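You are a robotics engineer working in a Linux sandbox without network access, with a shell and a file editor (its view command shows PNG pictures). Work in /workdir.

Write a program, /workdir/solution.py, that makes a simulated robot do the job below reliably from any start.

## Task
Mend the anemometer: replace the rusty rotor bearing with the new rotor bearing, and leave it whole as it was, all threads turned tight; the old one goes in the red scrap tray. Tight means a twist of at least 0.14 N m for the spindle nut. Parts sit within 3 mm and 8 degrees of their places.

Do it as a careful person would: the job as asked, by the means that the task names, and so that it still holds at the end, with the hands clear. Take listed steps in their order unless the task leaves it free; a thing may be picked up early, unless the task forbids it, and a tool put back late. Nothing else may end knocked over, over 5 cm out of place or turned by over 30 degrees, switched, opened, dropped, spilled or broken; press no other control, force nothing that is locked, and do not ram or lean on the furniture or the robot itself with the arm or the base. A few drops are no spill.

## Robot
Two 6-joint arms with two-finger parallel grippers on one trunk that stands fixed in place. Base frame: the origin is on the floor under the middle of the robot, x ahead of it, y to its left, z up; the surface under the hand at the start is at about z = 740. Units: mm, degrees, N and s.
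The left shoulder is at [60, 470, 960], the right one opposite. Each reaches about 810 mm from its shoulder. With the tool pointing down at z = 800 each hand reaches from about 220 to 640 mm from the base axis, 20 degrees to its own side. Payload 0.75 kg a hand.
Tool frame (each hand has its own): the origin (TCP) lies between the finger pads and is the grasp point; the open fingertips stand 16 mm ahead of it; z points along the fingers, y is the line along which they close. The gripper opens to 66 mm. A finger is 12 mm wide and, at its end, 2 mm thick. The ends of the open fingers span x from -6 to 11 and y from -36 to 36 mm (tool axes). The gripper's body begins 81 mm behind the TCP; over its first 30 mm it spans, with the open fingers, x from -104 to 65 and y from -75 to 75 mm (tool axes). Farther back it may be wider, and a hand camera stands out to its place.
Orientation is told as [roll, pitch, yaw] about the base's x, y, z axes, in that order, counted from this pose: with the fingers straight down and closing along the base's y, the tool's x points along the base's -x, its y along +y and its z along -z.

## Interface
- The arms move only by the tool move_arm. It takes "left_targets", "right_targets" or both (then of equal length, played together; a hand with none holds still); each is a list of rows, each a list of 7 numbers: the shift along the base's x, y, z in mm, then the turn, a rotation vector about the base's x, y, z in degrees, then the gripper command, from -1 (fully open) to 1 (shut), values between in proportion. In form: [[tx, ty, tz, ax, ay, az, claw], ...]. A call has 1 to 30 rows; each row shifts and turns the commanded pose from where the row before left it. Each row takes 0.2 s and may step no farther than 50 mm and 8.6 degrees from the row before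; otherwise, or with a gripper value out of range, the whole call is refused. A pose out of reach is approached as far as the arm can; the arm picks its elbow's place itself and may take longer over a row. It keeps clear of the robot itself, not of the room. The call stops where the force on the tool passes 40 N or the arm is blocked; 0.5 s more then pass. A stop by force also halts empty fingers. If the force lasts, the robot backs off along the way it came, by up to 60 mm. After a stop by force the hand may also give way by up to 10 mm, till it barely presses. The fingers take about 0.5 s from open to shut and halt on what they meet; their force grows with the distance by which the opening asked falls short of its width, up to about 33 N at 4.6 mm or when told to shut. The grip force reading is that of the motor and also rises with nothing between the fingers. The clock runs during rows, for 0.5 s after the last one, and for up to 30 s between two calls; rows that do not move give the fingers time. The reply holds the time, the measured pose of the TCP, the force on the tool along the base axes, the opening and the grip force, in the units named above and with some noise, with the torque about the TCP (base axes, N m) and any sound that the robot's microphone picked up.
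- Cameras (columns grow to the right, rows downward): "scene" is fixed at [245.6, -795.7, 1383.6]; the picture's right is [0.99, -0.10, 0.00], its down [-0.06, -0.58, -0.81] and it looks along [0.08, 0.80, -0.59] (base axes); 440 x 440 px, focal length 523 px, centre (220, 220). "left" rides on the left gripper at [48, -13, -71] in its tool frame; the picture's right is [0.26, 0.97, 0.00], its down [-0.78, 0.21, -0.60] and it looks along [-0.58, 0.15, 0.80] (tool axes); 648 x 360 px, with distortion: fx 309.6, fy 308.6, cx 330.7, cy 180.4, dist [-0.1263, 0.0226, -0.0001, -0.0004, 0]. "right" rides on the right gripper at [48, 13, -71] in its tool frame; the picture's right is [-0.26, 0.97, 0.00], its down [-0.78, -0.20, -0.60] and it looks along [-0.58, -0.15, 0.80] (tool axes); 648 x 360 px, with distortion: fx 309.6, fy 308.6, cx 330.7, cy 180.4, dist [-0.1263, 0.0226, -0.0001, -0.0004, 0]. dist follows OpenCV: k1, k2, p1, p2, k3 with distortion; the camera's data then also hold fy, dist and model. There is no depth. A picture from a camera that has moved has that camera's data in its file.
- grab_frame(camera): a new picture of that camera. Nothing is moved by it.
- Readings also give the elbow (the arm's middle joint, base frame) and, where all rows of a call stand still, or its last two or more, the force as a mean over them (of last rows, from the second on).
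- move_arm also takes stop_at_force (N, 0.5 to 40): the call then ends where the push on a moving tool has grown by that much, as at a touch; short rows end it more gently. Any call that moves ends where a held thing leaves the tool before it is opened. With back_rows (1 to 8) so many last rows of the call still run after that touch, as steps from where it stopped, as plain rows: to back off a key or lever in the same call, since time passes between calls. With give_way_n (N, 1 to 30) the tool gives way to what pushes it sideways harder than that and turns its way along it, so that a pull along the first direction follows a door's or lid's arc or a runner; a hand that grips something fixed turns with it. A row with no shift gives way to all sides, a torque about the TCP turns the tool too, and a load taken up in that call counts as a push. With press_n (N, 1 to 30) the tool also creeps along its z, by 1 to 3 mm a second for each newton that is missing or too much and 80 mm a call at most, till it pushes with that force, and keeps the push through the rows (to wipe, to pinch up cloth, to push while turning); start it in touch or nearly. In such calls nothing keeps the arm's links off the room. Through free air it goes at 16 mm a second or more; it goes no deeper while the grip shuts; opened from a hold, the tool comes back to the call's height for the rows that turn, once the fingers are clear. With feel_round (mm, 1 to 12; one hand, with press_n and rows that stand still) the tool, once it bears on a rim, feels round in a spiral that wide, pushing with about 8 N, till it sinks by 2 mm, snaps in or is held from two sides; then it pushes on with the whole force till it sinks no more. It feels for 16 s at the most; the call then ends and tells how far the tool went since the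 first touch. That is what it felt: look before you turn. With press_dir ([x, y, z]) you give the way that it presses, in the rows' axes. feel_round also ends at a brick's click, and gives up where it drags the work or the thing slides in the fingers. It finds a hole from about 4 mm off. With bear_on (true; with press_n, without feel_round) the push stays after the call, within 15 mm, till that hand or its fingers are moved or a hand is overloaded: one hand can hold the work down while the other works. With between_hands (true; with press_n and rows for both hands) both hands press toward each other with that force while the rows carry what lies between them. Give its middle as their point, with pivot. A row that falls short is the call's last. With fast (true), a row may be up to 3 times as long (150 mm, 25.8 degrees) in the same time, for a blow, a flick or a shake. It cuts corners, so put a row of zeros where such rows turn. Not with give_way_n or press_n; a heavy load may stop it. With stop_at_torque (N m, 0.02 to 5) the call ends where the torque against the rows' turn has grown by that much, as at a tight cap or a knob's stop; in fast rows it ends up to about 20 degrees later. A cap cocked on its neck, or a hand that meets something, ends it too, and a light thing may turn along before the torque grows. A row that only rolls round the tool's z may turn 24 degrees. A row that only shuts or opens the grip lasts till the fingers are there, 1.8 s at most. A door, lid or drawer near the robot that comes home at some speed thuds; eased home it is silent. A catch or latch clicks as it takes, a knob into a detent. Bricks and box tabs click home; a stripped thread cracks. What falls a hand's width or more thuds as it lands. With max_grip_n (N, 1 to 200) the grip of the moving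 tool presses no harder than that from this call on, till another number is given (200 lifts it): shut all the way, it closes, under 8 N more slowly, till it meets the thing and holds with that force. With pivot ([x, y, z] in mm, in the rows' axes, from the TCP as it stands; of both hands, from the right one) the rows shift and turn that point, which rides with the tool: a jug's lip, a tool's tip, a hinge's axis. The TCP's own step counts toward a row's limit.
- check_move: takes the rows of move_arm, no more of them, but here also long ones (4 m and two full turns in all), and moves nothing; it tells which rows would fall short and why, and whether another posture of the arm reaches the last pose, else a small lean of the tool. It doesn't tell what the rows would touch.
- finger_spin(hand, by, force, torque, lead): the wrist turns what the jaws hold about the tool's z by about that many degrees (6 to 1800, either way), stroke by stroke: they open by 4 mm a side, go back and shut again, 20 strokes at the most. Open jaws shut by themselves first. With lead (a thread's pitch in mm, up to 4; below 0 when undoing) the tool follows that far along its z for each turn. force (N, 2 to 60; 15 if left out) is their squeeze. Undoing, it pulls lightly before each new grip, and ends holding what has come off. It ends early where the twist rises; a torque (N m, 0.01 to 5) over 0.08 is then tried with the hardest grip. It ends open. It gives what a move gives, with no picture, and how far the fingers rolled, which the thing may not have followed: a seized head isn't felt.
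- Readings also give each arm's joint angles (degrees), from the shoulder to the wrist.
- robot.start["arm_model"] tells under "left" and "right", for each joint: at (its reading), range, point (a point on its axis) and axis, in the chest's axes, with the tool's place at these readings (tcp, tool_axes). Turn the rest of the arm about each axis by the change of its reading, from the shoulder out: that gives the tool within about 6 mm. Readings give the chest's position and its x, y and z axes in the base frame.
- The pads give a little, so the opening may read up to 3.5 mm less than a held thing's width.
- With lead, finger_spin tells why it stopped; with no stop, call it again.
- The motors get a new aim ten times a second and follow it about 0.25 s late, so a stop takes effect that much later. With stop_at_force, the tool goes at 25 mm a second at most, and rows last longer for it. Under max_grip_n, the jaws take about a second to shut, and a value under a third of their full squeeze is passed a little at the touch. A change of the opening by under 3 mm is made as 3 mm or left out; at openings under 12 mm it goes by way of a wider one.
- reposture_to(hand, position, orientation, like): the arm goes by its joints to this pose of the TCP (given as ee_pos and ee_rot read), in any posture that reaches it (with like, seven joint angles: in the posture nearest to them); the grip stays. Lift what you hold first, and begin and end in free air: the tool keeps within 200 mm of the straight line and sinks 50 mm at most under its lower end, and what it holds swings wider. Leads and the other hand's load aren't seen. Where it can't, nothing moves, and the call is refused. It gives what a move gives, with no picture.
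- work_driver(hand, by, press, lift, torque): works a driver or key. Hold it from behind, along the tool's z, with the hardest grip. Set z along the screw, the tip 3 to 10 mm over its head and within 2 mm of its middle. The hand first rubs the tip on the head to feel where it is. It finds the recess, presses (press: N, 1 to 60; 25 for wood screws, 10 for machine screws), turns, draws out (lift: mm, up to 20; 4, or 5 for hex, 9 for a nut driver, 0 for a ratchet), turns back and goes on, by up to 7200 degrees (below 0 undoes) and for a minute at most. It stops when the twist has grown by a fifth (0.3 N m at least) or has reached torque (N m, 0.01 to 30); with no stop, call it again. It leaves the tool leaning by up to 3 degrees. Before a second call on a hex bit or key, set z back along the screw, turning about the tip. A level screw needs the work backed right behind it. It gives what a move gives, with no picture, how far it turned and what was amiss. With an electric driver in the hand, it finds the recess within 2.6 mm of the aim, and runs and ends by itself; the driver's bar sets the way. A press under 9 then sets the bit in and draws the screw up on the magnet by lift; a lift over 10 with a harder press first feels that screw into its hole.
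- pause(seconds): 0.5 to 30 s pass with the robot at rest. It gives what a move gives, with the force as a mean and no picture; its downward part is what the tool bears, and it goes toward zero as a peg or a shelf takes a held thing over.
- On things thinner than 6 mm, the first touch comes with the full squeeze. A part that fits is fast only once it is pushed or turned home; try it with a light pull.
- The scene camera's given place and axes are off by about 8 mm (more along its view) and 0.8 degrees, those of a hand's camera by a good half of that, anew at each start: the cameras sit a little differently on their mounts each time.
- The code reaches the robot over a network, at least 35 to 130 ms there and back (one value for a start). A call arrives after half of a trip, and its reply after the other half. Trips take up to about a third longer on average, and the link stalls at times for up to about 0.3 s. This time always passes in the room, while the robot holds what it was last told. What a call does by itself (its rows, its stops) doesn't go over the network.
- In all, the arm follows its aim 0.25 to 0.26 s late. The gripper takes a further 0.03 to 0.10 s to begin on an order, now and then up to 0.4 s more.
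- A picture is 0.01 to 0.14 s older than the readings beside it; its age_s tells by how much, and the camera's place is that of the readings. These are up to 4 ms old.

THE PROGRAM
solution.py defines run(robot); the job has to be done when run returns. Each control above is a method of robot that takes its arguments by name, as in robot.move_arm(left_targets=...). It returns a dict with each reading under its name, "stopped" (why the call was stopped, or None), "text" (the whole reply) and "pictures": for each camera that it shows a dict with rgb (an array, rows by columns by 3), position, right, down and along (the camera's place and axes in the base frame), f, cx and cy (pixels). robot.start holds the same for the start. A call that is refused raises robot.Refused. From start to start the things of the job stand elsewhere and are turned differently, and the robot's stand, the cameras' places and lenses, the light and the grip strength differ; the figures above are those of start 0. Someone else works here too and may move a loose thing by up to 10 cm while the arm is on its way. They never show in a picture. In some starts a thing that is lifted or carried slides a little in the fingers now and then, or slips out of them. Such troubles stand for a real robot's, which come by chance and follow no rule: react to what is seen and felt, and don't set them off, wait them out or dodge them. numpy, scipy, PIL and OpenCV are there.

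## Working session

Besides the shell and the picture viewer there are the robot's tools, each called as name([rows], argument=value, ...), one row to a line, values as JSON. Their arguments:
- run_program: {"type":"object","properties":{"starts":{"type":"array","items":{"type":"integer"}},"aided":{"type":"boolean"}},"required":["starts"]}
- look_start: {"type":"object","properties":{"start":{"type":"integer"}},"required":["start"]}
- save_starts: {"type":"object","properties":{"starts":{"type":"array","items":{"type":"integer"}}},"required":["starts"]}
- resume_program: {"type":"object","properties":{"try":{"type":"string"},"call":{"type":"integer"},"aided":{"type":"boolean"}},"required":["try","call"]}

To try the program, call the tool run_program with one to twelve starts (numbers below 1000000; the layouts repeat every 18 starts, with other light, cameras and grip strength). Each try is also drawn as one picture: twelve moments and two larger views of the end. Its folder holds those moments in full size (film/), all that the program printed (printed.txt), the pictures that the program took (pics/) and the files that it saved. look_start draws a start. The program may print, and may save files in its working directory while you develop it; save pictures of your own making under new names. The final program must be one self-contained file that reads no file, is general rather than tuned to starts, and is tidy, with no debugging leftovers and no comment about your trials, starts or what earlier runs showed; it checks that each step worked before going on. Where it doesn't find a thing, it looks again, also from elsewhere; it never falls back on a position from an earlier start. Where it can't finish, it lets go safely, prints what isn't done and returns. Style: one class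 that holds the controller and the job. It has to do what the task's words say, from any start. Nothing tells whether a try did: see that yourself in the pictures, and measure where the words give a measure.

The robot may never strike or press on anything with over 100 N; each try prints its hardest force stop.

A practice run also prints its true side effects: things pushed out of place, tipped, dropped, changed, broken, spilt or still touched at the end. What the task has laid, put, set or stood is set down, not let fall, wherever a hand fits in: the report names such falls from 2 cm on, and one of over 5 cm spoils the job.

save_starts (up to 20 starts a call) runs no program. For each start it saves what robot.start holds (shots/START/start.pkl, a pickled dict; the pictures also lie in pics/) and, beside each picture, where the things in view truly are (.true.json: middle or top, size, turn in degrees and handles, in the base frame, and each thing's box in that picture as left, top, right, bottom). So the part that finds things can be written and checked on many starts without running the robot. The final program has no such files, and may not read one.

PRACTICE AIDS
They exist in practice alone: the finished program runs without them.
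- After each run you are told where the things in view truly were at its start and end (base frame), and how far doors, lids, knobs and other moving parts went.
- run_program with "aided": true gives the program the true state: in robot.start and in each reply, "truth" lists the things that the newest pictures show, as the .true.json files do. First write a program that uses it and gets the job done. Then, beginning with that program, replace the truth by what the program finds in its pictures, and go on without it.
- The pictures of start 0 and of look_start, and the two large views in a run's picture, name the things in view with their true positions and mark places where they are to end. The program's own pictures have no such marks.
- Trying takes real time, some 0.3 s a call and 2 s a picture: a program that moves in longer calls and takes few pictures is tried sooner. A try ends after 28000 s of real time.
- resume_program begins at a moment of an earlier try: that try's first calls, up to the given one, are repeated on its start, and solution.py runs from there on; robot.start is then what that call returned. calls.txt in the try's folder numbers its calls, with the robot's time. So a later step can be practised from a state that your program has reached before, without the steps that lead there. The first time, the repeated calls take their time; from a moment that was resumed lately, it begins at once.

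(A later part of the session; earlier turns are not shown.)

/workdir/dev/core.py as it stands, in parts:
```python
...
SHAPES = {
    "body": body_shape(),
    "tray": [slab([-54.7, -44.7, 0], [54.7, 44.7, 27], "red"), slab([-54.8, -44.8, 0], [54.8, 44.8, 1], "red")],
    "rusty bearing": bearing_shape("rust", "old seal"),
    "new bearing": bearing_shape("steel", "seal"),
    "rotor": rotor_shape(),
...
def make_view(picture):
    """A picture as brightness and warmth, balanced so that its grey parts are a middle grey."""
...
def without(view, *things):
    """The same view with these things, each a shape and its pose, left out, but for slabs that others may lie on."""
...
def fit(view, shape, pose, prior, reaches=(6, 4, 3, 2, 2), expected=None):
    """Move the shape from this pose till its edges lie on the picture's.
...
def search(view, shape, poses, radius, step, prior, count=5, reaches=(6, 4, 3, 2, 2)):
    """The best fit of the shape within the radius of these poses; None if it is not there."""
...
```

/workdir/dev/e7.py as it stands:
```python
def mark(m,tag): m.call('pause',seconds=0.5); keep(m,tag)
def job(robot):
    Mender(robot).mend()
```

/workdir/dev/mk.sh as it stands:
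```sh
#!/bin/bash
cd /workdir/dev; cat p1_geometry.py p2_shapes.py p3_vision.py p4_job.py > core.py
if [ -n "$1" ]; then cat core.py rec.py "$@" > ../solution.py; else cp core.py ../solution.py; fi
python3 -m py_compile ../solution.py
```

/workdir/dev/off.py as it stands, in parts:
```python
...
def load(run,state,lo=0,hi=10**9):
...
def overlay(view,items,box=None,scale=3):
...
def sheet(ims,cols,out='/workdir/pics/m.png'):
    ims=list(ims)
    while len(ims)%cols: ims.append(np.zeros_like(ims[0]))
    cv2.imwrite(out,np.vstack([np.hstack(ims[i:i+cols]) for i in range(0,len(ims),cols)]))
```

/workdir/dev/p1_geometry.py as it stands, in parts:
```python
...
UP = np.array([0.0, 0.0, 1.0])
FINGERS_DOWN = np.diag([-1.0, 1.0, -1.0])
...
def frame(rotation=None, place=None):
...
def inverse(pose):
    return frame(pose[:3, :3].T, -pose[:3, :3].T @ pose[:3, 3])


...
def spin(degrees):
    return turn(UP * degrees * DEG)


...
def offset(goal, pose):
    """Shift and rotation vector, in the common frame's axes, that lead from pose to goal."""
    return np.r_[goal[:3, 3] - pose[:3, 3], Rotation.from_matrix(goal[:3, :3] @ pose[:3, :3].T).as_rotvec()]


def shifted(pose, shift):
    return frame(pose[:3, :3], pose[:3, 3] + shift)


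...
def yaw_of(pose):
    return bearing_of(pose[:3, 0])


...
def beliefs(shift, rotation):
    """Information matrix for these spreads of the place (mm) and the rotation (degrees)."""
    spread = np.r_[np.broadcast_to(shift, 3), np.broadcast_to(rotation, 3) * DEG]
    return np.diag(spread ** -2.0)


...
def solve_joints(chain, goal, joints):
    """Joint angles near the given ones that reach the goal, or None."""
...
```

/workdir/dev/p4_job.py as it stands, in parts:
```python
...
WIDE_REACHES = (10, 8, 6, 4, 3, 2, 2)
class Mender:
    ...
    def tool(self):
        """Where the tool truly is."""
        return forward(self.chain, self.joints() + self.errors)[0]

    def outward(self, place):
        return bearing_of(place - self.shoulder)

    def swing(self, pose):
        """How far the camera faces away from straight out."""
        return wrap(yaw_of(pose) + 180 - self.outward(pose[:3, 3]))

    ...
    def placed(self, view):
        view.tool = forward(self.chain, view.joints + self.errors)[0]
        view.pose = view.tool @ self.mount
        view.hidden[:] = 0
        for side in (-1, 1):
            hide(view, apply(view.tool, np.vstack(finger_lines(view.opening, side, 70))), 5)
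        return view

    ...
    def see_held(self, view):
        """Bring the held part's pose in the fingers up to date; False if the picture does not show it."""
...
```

View /tmp/m119.png

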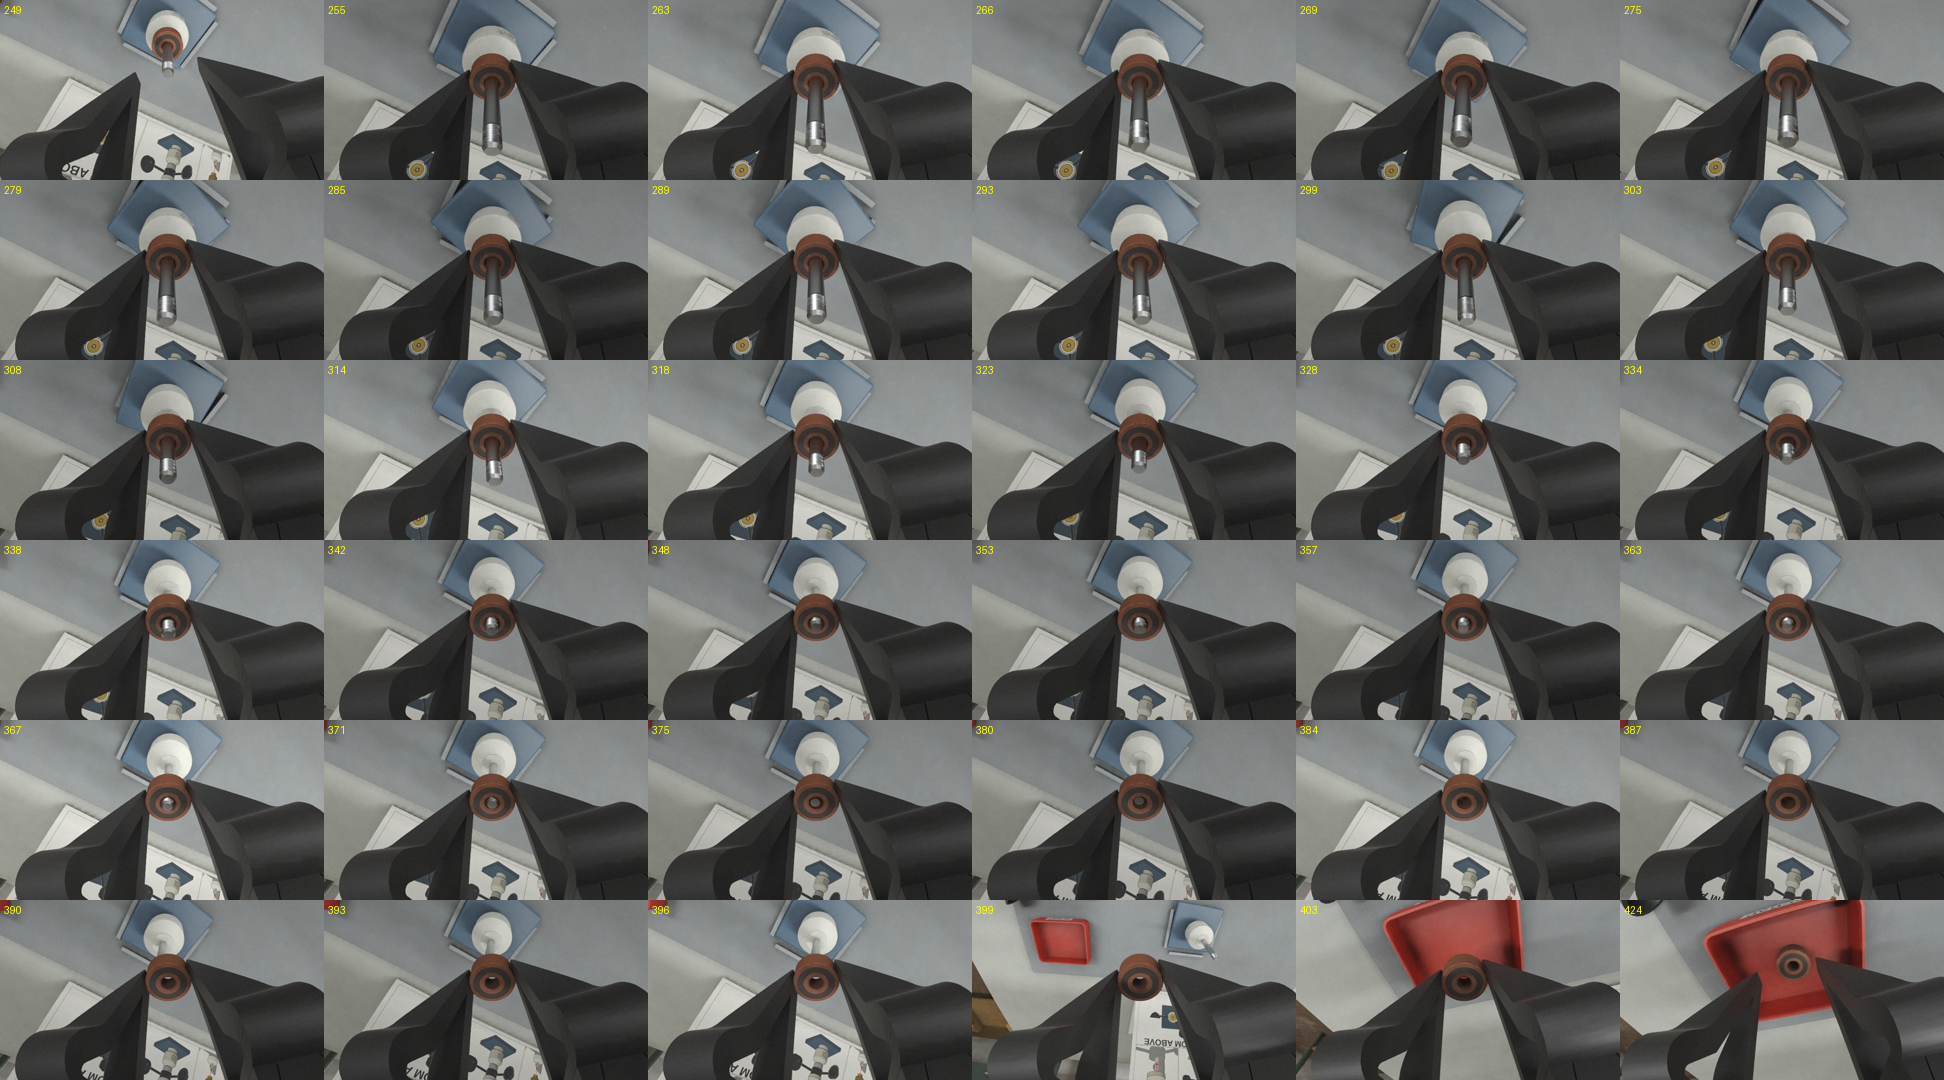

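```bash
cd /workdir/dev; cp ../solution.py clean_050.txt; cat rec.py; ./mk.sh e7.py; grep -n "def body_lift" -A48 p4_job.py
```

```text
import pickle, os, time, traceback
np.set_printoptions(precision=2,suppress=True,linewidth=170)
U=np.array([1,1,1,57.3,57.3,57.3])
_LOG=[]
def L(*a):
    _LOG.append(' '.join(str(round(x,2)) if isinstance(x,(float,np.floating)) else str(x) for x in a))
class Rec:
    def __init__(s,robot):
        s._r=robot; s.start=robot.start; s.Refused=robot.Refused; s.log=[('start',{},s._strip(robot.start))]
    def _strip(s,r):
        o={k:v for k,v in r.items() if k!='pictures'}
        o['pictures']={c:{k:(cv2.imencode('.png',v[...,::-1])[1] if k=='rgb' else v) for k,v in p.items()} for c,p in r.get('pictures',{}).items()}
        return o
    def __getattr__(s,n):
        def f(**kw):
            r=getattr(s._r,n)(**kw); s.log.append((n,kw,s._strip(r)))
            if r.get('stopped'): L('  #%d'%(len(s.log)-1),n,'STOPPED',r['stopped'])
            return r
        return f
    def save(s):
        pickle.dump(s.log,open('log.pkl','wb')); open('dbg.txt','w').write('\n'.join(_LOG)+'\n')
def truth(r,name):
    for t in r.get('truth',[]):
        if t['name']==name: return t
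def keep(m,tag):
    d={k:v for k,v in vars(m).items() if k not in('robot','reply')}
    pickle.dump(d,open('state_%s.pkl'%tag,'wb')); L('KEEP',tag,'call',len(m.robot.log)-1)
def restore(robot,path):
    m=Mender.__new__(Mender); m.missing={}; m.fetches=Counter(); m.tumbled=set(); m.decoys=[]; m.seated=0; m.scrapped=False; vars(m).update(pickle.load(open(path,'rb'))); m.robot=robot; m.reply=robot.start
    if 'right_ee_pos' not in m.reply: m.reply=robot.pause(seconds=0.5)
    return m
def run(robot):
    robot=Rec(robot)
    try: job(robot)
    except Exception: L(traceback.format_exc()); print(traceback.format_exc()[-600:])
    finally: robot.save()
def begin(robot):
    m=Mender(robot); b=truth(robot.start,'anemometer body')
    m.body=frame(spin(b['yaw']),[b['centre'][0],b['centre'][1],750])
    hand='right' if b['centre'][1]<0 else 'left'
    m.use('left' if hand=='right' else 'right'); m.go(tool_pose([280,380*m.side,1080],0))
    m.use(hand); m.calibrate(); return m
def tr(m,*names):
    r=m.robot.grab_frame(camera='scene')
    for t in r.get('truth',[]):
        if any(n in t['name'] for n in names): L('   T',t['name'],t.get('centre'),'yaw',t.get('yaw'),'tilt',t.get('tilt'),t.get('foot_top_z'))
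def st(m,tag):
    t=m.tool(); L(tag,'#%d'%(len(m.robot.log)-1),'t',m.reply['time_s'],'tool-body',t[:3,3]-m.body[:3,3],'z',-t[:2,2]*57.3,'yaw',bearing_of(-t[:3,0]),'F',np.array(m.read('force')),'T',np.array(m.read('torque')),'w',m.read('gripper_width'),'g',m.read('finger_force'))
866:    def body_lift(self, level):
867-        """How far the body has been dragged up from this level."""
868-        view, body = self.look(), self.body
869-        self.see_held(view)
870-        if self.see_body(view) or self.see_body(view, tilt=3):
871-            lift = self.body[2, 3] - level
872-        else:
873-            lift = 5.0 if self.pull() > 5 else 0.0
874-        self.body = body
875-        return lift
876-
877-    def draw_off(self):
878-        """Lift the held part off the spindle; one that sits tight is twisted to and fro meanwhile."""
879-        name = self.held
880-        view = self.look()
881-        self.see_held(view)
882-        self.see_body(view)
883-        self.body = upright(self.body)
884-        level, axis = self.body[2, 3], self.axis(0, yaw_of(self.guided()))
885-        tight, lift, next_look = False, 0.0, self.height_of(name) + 3
886-        for _ in range(90):
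887-            height = self.height_of(name)
888-            if height > SPINDLE_TOP + 8 + lift and lift < 4 and self.pull() < 6:
889-                return
890-            if tight and height < SPINDLE_TOP - 3 + lift:
891-                way = -150 if self.swing(self.tool()) > 0 else 150
892-                rise = np.clip(6 - 2 * lift - max(0, self.pull() - 3) / 2, -2, 6)
893-                self.roll(way, 22, rise / 2)
894-                self.roll(-way, 22, rise / 2)
895-                L("    twist", rise, "h", self.height_of(name), "F", np.array(self.read("force")), np.array(self.read("torque")))
896-                if np.linalg.norm(offset(axis, self.guided())[:2]) > 2.5:
897-                    self.nudge(axis, 0, 1.0)
898-            else:
899-                self.nudge(axis, 3 if height < PARTS[name].seat + 8 else 5, 1.0)
900-            if tight or self.pull() > 3.5 or self.height_of(name) > next_look:
901-                lift, next_look = self.body_lift(level), self.height_of(name) + 14
902-                tight = tight or lift > 1.5 or self.pull() > 5
903-                L("  lift", lift, "pull", self.pull(), "tight", tight)
904-                if lift > 4:
905-                    self.nudge(axis, 2 - lift, 1.0)
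906-                elif tight and self.on_spindle(self.guided()) and not self.sits_well():
907-                    raise InterruptedError(f"the {name} has slid in the fingers")
908-        raise RuntimeError(f"the {name} does not come off the spindle")
909-
910-    def sits_well(self):
911-        """Whether the held part is still deep enough between the pads, and in their middle."""
912-        x, _, z = self.grasp[:3, 3]
913-        return -1.5 < x < 6 and z < FINGERTIP + PARTS[self.held].fingertips + 6
914-
```

run_program(starts=[119], aided=true)

```text
start 119: the program ran to its end; ended at 785 s after 564 calls; force stops 0; side effects: none; picture: runs/051_start119/film.png
truly, at the start (base frame, mm): new rotor bearing middle [310.0, -173.0, 757.0], turned 23.0 degrees; cup rotor middle [447.0, -79.0, 836.0], turned -90.0 degrees; rain cowl middle [450.0, -60.0, 853.0], turned -90.0 degrees; spindle nut middle [450.0, -60.0, 870.0], turned -90.0 degrees; rusty rotor bearing middle [450.0, -60.0, 819.0], turned -90.0 degrees; red scrap tray inside top [490.0, -320.0, 754.0], turned -90.0 degrees; anemometer body middle [450.0, -60.0, 811.0], turned -90.0 degrees; anemometer kit board middle [420.0, -60.0, 749.0], turned -90.0 degrees; scrap tray middle [490.0, -320.0, 764.0], turned -90.0 degrees
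truly, at the end (base frame, mm): new rotor bearing middle [449.0, -61.0, 819.0], turned 17.0 degrees; cup rotor middle [447.0, -79.0, 836.0], turned -91.0 degrees; rain cowl middle [450.0, -60.0, 853.0], turned -96.0 degrees; spindle nut middle [450.0, -60.0, 870.0], turned 117.0 degrees; rusty rotor bearing middle [492.0, -319.0, 761.0], turned -139.0 degrees; red scrap tray inside top [490.0, -320.0, 754.0], turned -90.0 degrees; anemometer body middle [450.0, -60.0, 811.0], turned -91.0 degrees; anemometer kit board middle [420.0, -60.0, 749.0], turned -90.0 degrees; anemometer leaflet middle [716.0, 47.0, 873.0], turned -93.0 degrees; scrap tray middle [490.0, -320.0, 764.0], turned -90.0 degrees
The anemometer has its new bearing, the nut is tight and the rusty bearing is in the tray.
```

```bash
cd /workdir/runs; grep -n "twist\|  lift\|KEEP\|STEP\|step\|friction" 051_start119/dbg.txt | sed -n 1,90p | cut -c1-150; ls 051_start119; sed -n 215,345p 050_start119/calls.txt | awk '{printf "%s:%s:%s ", $1,$2,substr($4,1,4)}'
```

```text
19:friction [-2.1 -2.7 -1.7 -1.8  0.8  1.4  1.7  2.6]
27:KEEP ready call 44
70:  lift -0.06 pull -0.57 tight False
83:KEEP off_nut call 121
97:  lift -0.01 pull -0.17 tight False
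107:  lift 0.02 pull 0.33 tight False
122:KEEP off_cowl call 166
136:  lift 0.06 pull 0.73 tight False
142:  lift -0.17 pull 1.53 tight False
148:  lift -0.01 pull 3.13 tight False
152:  lift -0.42 pull 3.13 tight False
157:  lift 0.1 pull 3.43 tight False
163:  lift 0.08 pull 1.43 tight False
179:KEEP off_rotor call 223
195:  lift 0.07 pull 5.23 tight True
196:    twist 4.75 h 66.18 F [ 6.   6.7 -7.6] [ 0.31 -0.21 -0.04]
200:  lift 0.44 pull 3.53 tight True
201:    twist 4.85 h 72.75 F [-5.1 -7.4 -7.8] [ 0.19 -0.25  0.09]
205:  lift 0.01 pull 5.03 tight True
206:    twist 4.95 h 75.13 F [ 5.7  6.8 -4.7] [-0.15  0.07 -0.09]
209:  lift 0.08 pull 2.53 tight True
210:    twist 5.84 h 80.1 F [ 1.3  1.3 -7.9] [ 0.12 -0.1   0.08]
213:  lift 0.12 pull 5.53 tight True
214:    twist 4.48 h 84.96 F [-1.3 -1.9 -9. ] [ 0.08 -0.18 -0.06]
218:  lift 2.19 pull 5.53 tight True
219:    twist 0.36 h 87.06 F [-4.8 -6.  -8.4] [ 0.13 -0.28  0.08]
222:  lift 0.03 pull 6.73 tight True
223:    twist 4.07 h 90.87 F [-6.8 -6.1 -8.1] [ 0.14 -0.17 -0.03]
226:  lift 0.11 pull 6.53 tight True
227:    twist 4.01 h 95.89 F [-2.7 -3.6 -7.6] [ 0.1  -0.17  0.09]
230:  lift -0.14 pull 4.63 tight True
231:    twist 5.47 h 100.58 F [-6.6 -7.9 -9.2] [ 0.1  -0.16 -0.08]
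234:  lift -0.01 pull 7.03 tight True
235:    twist 4.0 h 105.24 F [-4.5 -6.4 -6.7] [ 0.08 -0.06  0.06]
238:  lift -0.19 pull 6.73 tight True
239:    twist 4.52 h 113.57 F [ 1.2  1.  -0.9] [-0.1   0.02  0.01]
242:  lift -0.07 pull -1.17 tight True
243:    twist 6.0 h 119.04 F [-6.2 -6.7 -3.1] [ 0.08 -0.13  0.02]
246:  lift -0.09 pull 0.73 tight True
250:  lift 0.16 pull 1.13 tight True
254:  lift -0.31 pull 1.03 tight True
258:  lift 0.21 pull 1.33 tight True
282:KEEP off_rusty call 327
354:KEEP on_new call 401
399:KEEP on_rotor call 446
439:KEEP on_cowl call 488
498:KEEP on_nut call 563
calls.txt
dbg.txt
film
film.png
log.pkl
pics
printed.txt
solution.py
state_off_cowl.pkl
state_off_nut.pkl
state_off_rotor.pkl
state_off_rusty.pkl
state_on_cowl.pkl
state_on_new.pkl
state_on_nut.pkl
state_on_rotor.pkl
state_ready.pkl
215:327.9:move 216:329.0:move 217:330.4:move 218:331.5:paus 219:331.7:grab 220:332.8:move 221:333.8:move 222:334.9:move 223:335.9:move 224:336.9:move 225:338.0:move 226:339.1:paus 227:339.2:grab 228:340.5:move 229:341.6:paus 230:341.8:grab 231:343.4:move 232:344.5:paus 233:344.7:grab 234:346.3:move 235:348.7:move 236:351.1:move 237:352.2:paus 238:352.4:grab 239:355.3:move 240:357.8:move 241:358.9:paus 242:359.0:grab 243:360.5:move 244:363.0:move 245:365.4:move 246:366.5:paus 247:366.6:grab 248:369.5:move 249:372.0:move 250:373.1:paus 251:373.2:grab 252:376.1:move 253:378.6:move 254:379.7:paus 255:379.8:grab 256:381.3:move 257:383.8:move 258:386.3:move 259:387.4:paus 260:387.6:grab 261:390.5:move 262:393.0:move 263:394.1:paus 264:394.2:grab 265:397.2:move 266:399.7:move 267:400.8:move 268:401.9:paus 269:402.1:grab 270:403.6:move 271:406.1:move 272:408.5:move 273:409.6:paus 274:409.7:grab 275:412.6:move 276:415.1:move 277:416.2:paus 278:416.3:grab 279:419.2:move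 280:421.7:move 281:422.7:move 282:423.8:paus 283:423.9:grab 284:426.9:move 285:429.3:move 286:430.4:paus 287:430.6:grab 288:432.1:move 289:434.5:move 290:436.9:move 291:437.9:move 292:439.1:paus 293:439.2:grab 294:442.2:move 295:444.6:move 296:445.8:paus 297:445.9:grab 298:448.8:move 299:451.3:move 300:452.4:paus 301:452.6:grab 302:455.5:move 303:458.0:move 304:459.0:move 305:460.1:paus 306:460.3:grab 307:461.8:move 308:464.2:move 309:466.6:move 310:467.8:paus 311:467.9:grab 312:470.8:move 313:473.2:move 314:474.3:paus 315:474.4:grab 316:477.3:move 317:479.7:move 318:480.9:move 319:482.1:paus 320:482.2:grab 321:485.1:move 322:487.6:move 323:488.7:paus 324:488.9:grab 325:492.0:move 326:494.4:move 327:495.6:paus 328:495.7:grab 329:498.6:move 330:501.0:move 331:502.2:paus 332:502.3:grab 333:505.2:move 334:507.7:move 335:508.8:paus 336:508.9:grab 337:511.9:move 338:514.3:move 339:515.4:paus 340:515.5:grab 341:517.0:move 342:518.1:paus 343:518.2:grab 344:520.0:move 345:521.1:paus 
```

```bash
cd /workdir/dev; cat off.py; cat f4.py; cat ../runs/050_start119/pics/263_right.json; sed -n 180,200p ../runs/051_start119/dbg.txt | cut -c1-160
```

```text
"""offline helpers: replay a run's log, rebuild views"""
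import pickle,sys,time,traceback
import core
from core import *
np.set_printoptions(precision=2,suppress=True,linewidth=190)
U=core.U=np.array([1,1,1,57.3,57.3,57.3])
def say(*a): print(' '.join(str(round(x,2)) if isinstance(x,(float,np.floating)) else str(x) for x in a).replace('np.float64','').replace('array',''))
core.L=say
for n in('keep','mark','tr'): setattr(core,n,lambda *a:None)
def dec(p): return {**p,'rgb':cv2.imdecode(p['rgb'],1)[...,::-1]}
def full(r): return {**r,'pictures':{c:dec(p) for c,p in r['pictures'].items()}}
def getlog(run): return pickle.load(open('/workdir/runs/%s/log.pkl'%run,'rb'))
class Replay:
    """gives the logged replies in order; pictures by their turn"""
    class Refused(Exception): pass
    def __init__(s,run): s.log=getlog(run); s.start=full(s.log[0][2]); s.i=0
    def __getattr__(s,n):
        def f(**kw):
            s.i+=1
            while s.log[s.i][0]!=n or (n=='grab_frame' and s.log[s.i][1]!=kw): s.i+=1
            return full(s.log[s.i][2])
        return f
def load(run,state,lo=0,hi=10**9):
    log=getlog(run)
    m=Mender.__new__(Mender); m.missing={}; m.fetches=Counter(); m.tumbled=set(); m.decoys=[]; m.seated=0; m.scrapped=False; vars(m).update(pickle.load(open('/workdir/runs/%s.pkl'%state,'rb')))
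    views=[]
    for i,(n,kw,r) in enumerate(log):
        if m.hand+'_ee_pos' in r: m.reply=r
        if n=='grab_frame' and kw['camera']==m.hand and lo<i<hi:
            v=make_view(dec(r['pictures'][m.hand])); v.joints,v.opening=m.joints(),m.read('gripper_width'); v.i=i; v.raw=dec(r['pictures'][m.hand])['rgb']; v.truth=r.get('truth')
            views.append(m.placed(v))
    return m,views
def overlay(view,items,box=None,scale=3):
    raw=view.raw if hasattr(view,'raw') else np.uint8(np.clip(view.rgb,0,255))
    im=cv2.resize(np.ascontiguousarray(raw[...,::-1]),None,fx=scale,fy=scale,interpolation=cv2.INTER_CUBIC)
    allp=[]
    for k,(shape,pose) in enumerate(items):
        e=edges_for(view,shape,pose,1.0); px=pixels_of(view,apply(pose,e.points)); ok=in_sight(view,px); allp.append(px[ok])
        for p in px[ok]: cv2.circle(im,tuple(np.int32((p+0.5)*scale-0.5+0.5)),1,[(0,255,0),(255,0,255),(0,255,255)][k%3],-1)
    if box:
        c=np.vstack(allp[:1]).mean(0)*scale; w,h=box; x=int(np.clip(c[0]-w/2,0,im.shape[1]-w)); y=int(np.clip(c[1]-h/2,0,im.shape[0]-h)); im=im[y:y+h,x:x+w]
    return im
def sheet(ims,cols,out='/workdir/pics/m.png'):
    ims=list(ims)
    while len(ims)%cols: ims.append(np.zeros_like(ims[0]))
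    cv2.imwrite(out,np.vstack([np.hstack(ims[i:i+cols]) for i in range(0,len(ims),cols)]))
def mark(m,tag): m.call('pause',seconds=0.5); keep(m,tag)
def job(robot):
    m=restore(robot,'/workdir/runs/046_start7/state_drop6.pkl')
    m.get_clear(); m.work()
{"position": [404.4, -79.9, 901.5], "right": [-0.5766, 0.8132, -0.0781], "down": [0.6157, 0.4954, 0.6128], "along": [0.537, 0.3054, -0.7864], "f": 309.6, "cx": 330.7, "cy": 180.4, "fy": 308.6, "dist": [-0.1263, 0.0226, -0.0001, -0.0004, 0], "model": "radial", "age_s": 0.021}  grip rusty bearing cost 0.0 (0, 'lean', 0)
  body 0.91 0.79 [-0.11  0.17  0.22  0.39 -0.32 -0.04]
  grip rusty bearing cost 0.0 (0, 'lean', 0)
    settle [-0.17 -0.8  -4.96 -0.28 -0.05 -0.11] [0.9 0.8 2.5]
    settle [-0.08 -0.65 -0.86 -0.27 -0.05 -0.07] [-0.4  0.8  2.9]
  held rusty bearing 0.82 0.77 [ 0.33  0.02 -0.61  0.19 -0.4  -0.  ] [ 2.57 -0.02 20.54] lean 0.06
  body 0.73 0.55 [-0.21 -0.18 -0.33  0.33 -0.24 -0.06]
    nudge 3 h 61.72 miss [ 0.37  0.47 -0.02  0.12] F [-4.4 -4.8  3.5]
    nudge 3 h 61.82 miss [0.51 0.5  0.04 0.06] F [-4.  -5.8 -1.6]
    nudge 3 h 61.82 miss [0.5  0.59 0.05 0.06] F [2.3 2.2 0.6]
    nudge 3 h 61.72 miss [0.51 0.61 0.04 0.07] F [10.9 12.4  2. ]
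    nudge 3 h 61.82 miss [0.51 0.6  0.04 0.07] F [ 7.6  8.5 -1.9]
    nudge 3 h 61.89 miss [0.59 0.74 0.11 0.13] F [ 7.7  8.5 -4.5]
  held rusty bearing 0.8 0.76 [-0.16  0.02  0.03  0.11  0.72 -0.  ] [ 2.41 -0.04 20.51] lean -0.66
  body 0.71 0.56 [-0.02 -0.17  0.07  0.59 -0.58  0.03]
  lift 0.07 pull 5.23 tight True
    twist 4.75 h 66.18 F [ 6.   6.7 -7.6] [ 0.31 -0.21 -0.04]
    nudge 0 h 66.18 miss [2.16 2.11 0.06 0.34] F [ 6.   6.7 -7.6]
  held rusty bearing 0.8 0.76 [-0.64  0.02 -0.12  0.11  1.07 -0.  ] [ 1.77 -0.05 20.62] lean -1.73
  body 0.65 0.56 [-0.29 -0.22  0.44  0.4  -0.56 -0.02]
  lift 0.44 pull 3.53 tight True
```

```bash
cd /workdir/dev; cat > t50.py <<'E'
from off import *
import json,glob
m,_=load('051_start119','051_start119/state_off_rotor',10**6)
print(m.body[:3,3],yaw_of(m.body),m.errors*57.3)
m.stack={}
def pic(n,run='050_start119'):
    p=json.load(open(f'/workdir/runs/{run}/pics/{n:03d}_right.json')); p['rgb']=cv2.imread(f'/workdir/runs/{run}/pics/{n:03d}_right.png')[...,::-1]
    v=make_view(p); v.raw=p['rgb']
    read=v.pose@inverse(m.given_mount)
    near=np.radians([-m.side*m.outward(read[:3,3]),25,70,0,85,m.side*m.swing(read)])
    v.joints=solve_joints(m.chain,read,near); v.opening=26.5
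    return m.placed(v)
if __name__=='__main__':
  B=m.body; ims=[]
  for n in [255,263,266,269,275,279,285,289,293,299,303,308,314,318,323,328,334,342,357,371,387,396]:
    v=pic(n); g=v.tool@frame(FINGERS_DOWN,[2.4,0,20.5])
    w=without(v,(SHAPES['rusty bearing'],g))
    poses=[shifted(B,UP*z)@frame(spin(y)) for z in (0,4,8,12,16,20) for y in range(-40,50,10)]
    f=search(w,SHAPES['body'],poses,6,2,beliefs(4,[3,3,6]),6)
    if f is None: print(n,'h',round(g[2,3]-B[2,3],1),None); continue
    print(n,'h',round(g[2,3]-B[2,3],1),round(f.match,2),offset(f.pose,B)*U)
E
python3 t50.py
```

```text
[435.4  -46.58 747.97] 1.5594789765848431 [ 0.   -0.    0.38  4.6   0.74  0.61]
255 h 59.1 0.84 [-0.78 -0.1  -0.43  0.29 -0.28 -0.07]
263 h 60.6 0.69 [-0.92 -0.41  0.16  0.82 -0.75 -0.02]
266 h 61.7 0.65 [-0.68 -0.26  0.66  1.63 -1.55  0.06]
269 h 65.0 None
275 h 68.2 None
279 h 69.9 None
285 h 70.5 0.56 [  0.21   1.63   5.85  -0.04  -0.   -17.38]
289 h 72.9 None
293 h 74.2 0.59 [ -2.66  -4.99   8.08  -2.84   0.85 -11.51]
299 h 72.7 None
303 h 76.7 0.58 [-4.22 -1.05  5.91 -1.26  1.61 -6.58]
308 h 82.0 None
314 h 82.1 0.64 [-2.08 -1.51  5.28 -2.74  1.73 -3.99]
318 h 86.1 0.68 [-1.86  0.47  4.03 -0.25  2.24 -0.06]
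323 h 87.8 0.62 [-0.27 -0.15 -0.47  0.3   0.1   0.07]
328 h 95.1 0.67 [-3.12  0.1   4.82 -0.72  1.73  1.1 ]
334 h 94.2 0.58 [-0.96  0.18  1.47 -0.12  0.74 -0.71]
342 h 102.8 0.7 [-6.87  0.55  3.25 -0.25  3.04 -1.2 ]
357 h 104.7 0.71 [-7.62  0.43  2.52 -0.56  4.82 -0.92]
371 h 108.9 0.75 [-8.59  0.39  2.34 -0.44  4.4  -1.4 ]
387 h 117.8 0.78 [-8.92  0.53  2.18 -0.4   4.74 -1.31]
396 h 129.2 None
```

```bash
cd /workdir/runs; cat > ../dev/lifts.py <<'E'
import sys,glob,re
for pat in sys.argv[1:]:
  for d in sorted(glob.glob(f'/workdir/runs/{pat}_*/dbg.txt'),key=lambda s:int(re.findall(r'start(\d+)',s)[0])):
    t=open(d).read().split('\n')
    a=[i for i,l in enumerate(t) if l.startswith('KEEP off_rotor')]; b=[i for i,l in enumerate(t) if l.startswith('KEEP off_rusty')]
    seg=t[(a[0] if a else 0):(b[0] if b else None)]
    out=[]
    for l in seg:
        if l.startswith('  lift'): out.append('%.0f'%float(l.split()[1]))
        elif l.startswith('    twist'): out.append('~')
        elif l.startswith('    nudge') and len(out)<12 and '~' not in out: out.append('.')
    print(d.split('/')[-2][:13].ljust(13),''.join(out).replace('-0','0'))
E
python3 ../dev/lifts.py 043 044 047 051
```

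```text
043_start3    ....0.0~0~3~0~0~0~0~0~0~0~0~0~0~000
043_start4    .....1~1~1~1~0~1~1~1~1~1~1~1~0~0~0~0~000
043_start6    ...0~0~0~0~0~0~0~1~0~0~0~0~0~0~0~0~0~0000
043_start7    ..0.1.1.0~0~0~0~1~1~1~1~1~1~1~0~2~1~0~0~1011
043_start8    ...0.0.0~0~0~0~0~0~0~0~0~0~0~0~0000
043_start9    ....0~0~0~0~0~0~0~0~0~0~0~0~0000
044_start9    .....0.0~0~0~0~0~1~0~0~0~0~0~0~0~0000
044_start10   ..0.0..0.0~0~1~0~0~0~0~0~00~0~0~0~0000
044_start12   ..0.0~0~1~0~1~0~0~1~1~0~0~0~0~0~0000
044_start13   ...0.0.0.1~0~0~0~0~0~1~0~0~0~0~0~000
044_start15   ......1~0~0~0~0~0~0~0~0~0~0~0~000
044_start17   ....0.0.0~0~0~0~0~0~0~0~0~0~0~0~0~0000
044_start23   ...0.0~0~0~0~1~0~1~00~0~0~0~0~0~0~-1~0~-1000
044_start32   ....0~0~0~0~0~0~0~0~0~0~0~0~0~0~0~000
047_start100  ......0~0~1~0~0~1~1~0~1~0~0~0~0~00000
047_start101  .....0......000000000~0~0~1~1~1~1~1~1~0~0~0~0~0~0~0000
047_start102  ....0.0.1.0.5~0~5~0~0~0~5~0~5~0~0~0~0~5~5~0~5~0~0~5~0~5~2~0~0~0~0~-1-1-1
047_start103  ...0.0~-1~-1~-1~-1~0~-1~0~-1~-1~-1~-1-10
047_start104  ....1~0~0~0~0~1~1~0~1~0~0~0~0~0~0~0~0~000
047_start105  ...0.0~0~0~0~0~0~0~0~0~0~0~0~0~0~000
047_start106  ...0.0~0~0~0~0~0~0~1~1~0~0~0~0~0~0~000
047_start107  ...0~5~0~0~0~0~0~0~0~0~0~0~0~0~0~0~000-1
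047_start108  ....0.0.0~0~0~0~0~0~0~0~0~0~0~0~0~0000
047_start109  ...0.0~0~0~0~0~0~0~0~0~0~0~0~0~0~0~0~0~000
047_start110  .......0....0000000000~1~0~0~1~0~0~0~0~0~0~0~0~000
047_start111  ......1.1~0~0~0~0~0~0~0~0~0~0~0~0000
051_start119  ......0~0~0~0~0~2~0~0~0~0~0~0~0000
```

```bash
cd /workdir/dev; cat > t51.py <<'E'
from t50 import *
B=m.body; COL=SHAPES['body'][5:]; PL=SHAPES['body'][:1]
ims=[]
for n in [255,263,266,269,275,279,285,289,293,299,303,308,314,318,323,328,334,342,357,371,387,396]:
    v=pic(n); g=v.tool@frame(FINGERS_DOWN,[2.4,0,20.5]); m.held='rusty bearing'; m.grasp=inverse(v.tool)@g
    core.L=lambda *a:None
    ok=m.see_held(v); g=v.tool@m.grasp
    w=without(v,(SHAPES['rusty bearing'],g)); w.ground='plate'
    t=time.time()
    poses=[shifted(B,UP*z) for z in (0,4,8,12)]
    f=search(w,COL,poses,8,2,beliefs(4,[3,3,1]),4)
    fs=[fit(w,COL,p,beliefs(4,[3,3,1]),WIDE_REACHES) for p in poses]
    b=max(fs,key=lambda f:f.match)
    print(n,'h',round(g[2,3]-B[2,3],1),ok,None if f is None else (round(f.match,2),round(f.shown,2),offset(f.pose,B)*U),'|',round(b.match,2),offset(b.pose,B)*U,round(time.time()-t,2))
    ims.append(overlay(v,[(COL,b.pose)],(500,700),2))
sheet([cv2.resize(i,None,fx=.6,fy=.6,interpolation=cv2.INTER_AREA) for i in ims[:18]],6)
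E
python3 t51.py | sed 's/np.float64//g; s/array//g'
```

```text
[435.4  -46.58 747.97] 1.5594789765848431 [ 0.   -0.    0.38  4.6   0.74  0.61]
255 h 61.6 True ((0.87), (0.6), ([-1.07, -0.49,  0.02, -0.03,  0.02,  0.  ])) | 0.87 [-1.07 -0.49  0.02 -0.03  0.02  0.  ] 0.21
263 h 63.2 True ((0.89), (0.59), ([-0.92, -0.47,  0.6 ,  0.89, -0.91,  0.  ])) | 0.88 [-1.13 -0.6   1.47  0.83 -0.81  0.  ] 0.2
266 h 64.3 True ((0.9), (0.58), ([-1.08, -0.66,  2.51,  1.49, -1.45,  0.  ])) | 0.9 [-1.08 -0.65  2.52  1.5  -1.45  0.  ] 0.2
269 h 67.5 True ((0.93), (0.56), ([-1.24, -0.55,  5.49,  3.1 , -2.89,  0.  ])) | 0.85 [-1.55 -0.76  7.14  3.09 -2.85  0.  ] 0.2
275 h 70.5 True ((0.9), (0.57), ([ 2.18,  2.18,  7.48,  1.52, -1.71,  0.  ])) | 0.91 [ 2.45  2.32  6.53  1.59 -1.85 -0.  ] 0.21
279 h 72.2 True ((0.9), (0.57), ([-0.09, -0.76,  7.25, -0.13,  0.23,  0.  ])) | 0.9 [ 0.19 -0.62  6.21 -0.05  0.07 -0.  ] 0.21
285 h 72.9 True ((0.93), (0.58), ([-0.2 ,  1.39,  7.35, -0.14,  0.17,  0.  ])) | 0.92 [ 0.07  1.53  6.53 -0.03 -0.02 -0.  ] 0.2
289 h 75.2 True ((0.94), (0.57), ([-1.85, -2.17,  9.09, -1.37,  0.1 ,  0.  ])) | 0.94 [-1.85 -2.17  9.07 -1.37  0.11  0.  ] 0.2
293 h 76.5 True ((0.89), (0.58), ([-2.84, -5.14,  9.07, -2.78,  1.14, -0.  ])) | 0.89 [-2.84 -5.14  9.08 -2.77  1.14 -0.  ] 0.2
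299 h 75.0 True ((0.9), (0.59), ([-5.55, -6.25,  6.48, -4.42,  4.18,  0.  ])) | 0.9 [-5.56 -6.25  6.36 -4.44  4.22 -0.  ] 0.2
303 h 79.0 True ((0.91), (0.56), ([-4.41, -1.18,  7.04, -1.17,  1.68, -0.  ])) | 0.91 [-4.59 -1.29  7.85 -1.25  1.8  -0.  ] 0.21
308 h 84.3 True ((0.96), (0.51), ([ 2.37, -3.99,  7.24, -0.65,  0.28,  0.  ])) | 0.96 [ 2.37 -3.98  7.25 -0.65  0.27 -0.  ] 0.2
314 h 84.4 True ((0.9), (0.54), ([-2.47, -1.71,  6.81, -2.77,  2.  ,  0.  ])) | 0.91 [-2.3  -1.62  5.71 -2.76  1.98  0.  ] 0.2
318 h 88.3 True ((0.94), (0.48), ([-2.26,  0.48,  5.39, -0.22,  2.48,  0.  ])) | 0.93 [-2.26  0.49  5.39 -0.22  2.47 -0.  ] 0.19
323 h 90.1 True ((0.93), (0.48), ([-3.75, -0.27,  4.28, -0.26,  3.86, -0.  ])) | 0.93 [-3.75 -0.27  4.29 -0.26  3.86 -0.  ] 0.19
328 h 97.2 True ((0.97), (0.48), ([-3.71,  0.12,  5.27, -0.63,  2.4 ,  0.  ])) | 0.96 [-3.7   0.12  5.27 -0.63  2.38  0.  ] 0.2
334 h 96.4 True ((0.95), (0.49), ([-4.32, -0.39,  4.13, -0.28,  4.06, -0.  ])) | 0.95 [-4.29 -0.41  3.91 -0.35  4.05  0.  ] 0.2
342 h 104.9 True ((0.97), (0.51), ([-7.19,  0.42,  3.69, -0.31,  3.36, -0.  ])) | 0.97 [-7.15  0.4   3.58 -0.35  3.32  0.  ] 0.2
357 h 106.9 True ((0.97), (0.59), ([-7.81,  0.71,  2.74, -0.15,  5.02,  0.  ])) | 0.97 [-7.79  0.72  2.67 -0.15  5.01 -0.  ] 0.2
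371 h 111.1 True ((0.95), (0.61), ([-8.72,  0.39,  2.73, -0.34,  4.49, -0.  ])) | 0.95 [-8.71  0.39  2.73 -0.34  4.47 -0.  ] 0.2
387 h 120.0 True ((0.98), (0.7), ([-9.23,  0.66,  2.4 , -0.21,  5.06, -0.  ])) | 0.98 [-9.21  0.66  2.39 -0.22  5.04  0.  ] 0.19
396 h 131.4 True ((0.94), (0.74), ([-9.05,  0.29,  2.1 , -0.1 ,  5.31,  0.  ])) | 0.94 [-9.04  0.28  2.25 -0.09  5.27  0.  ] 0.2
```

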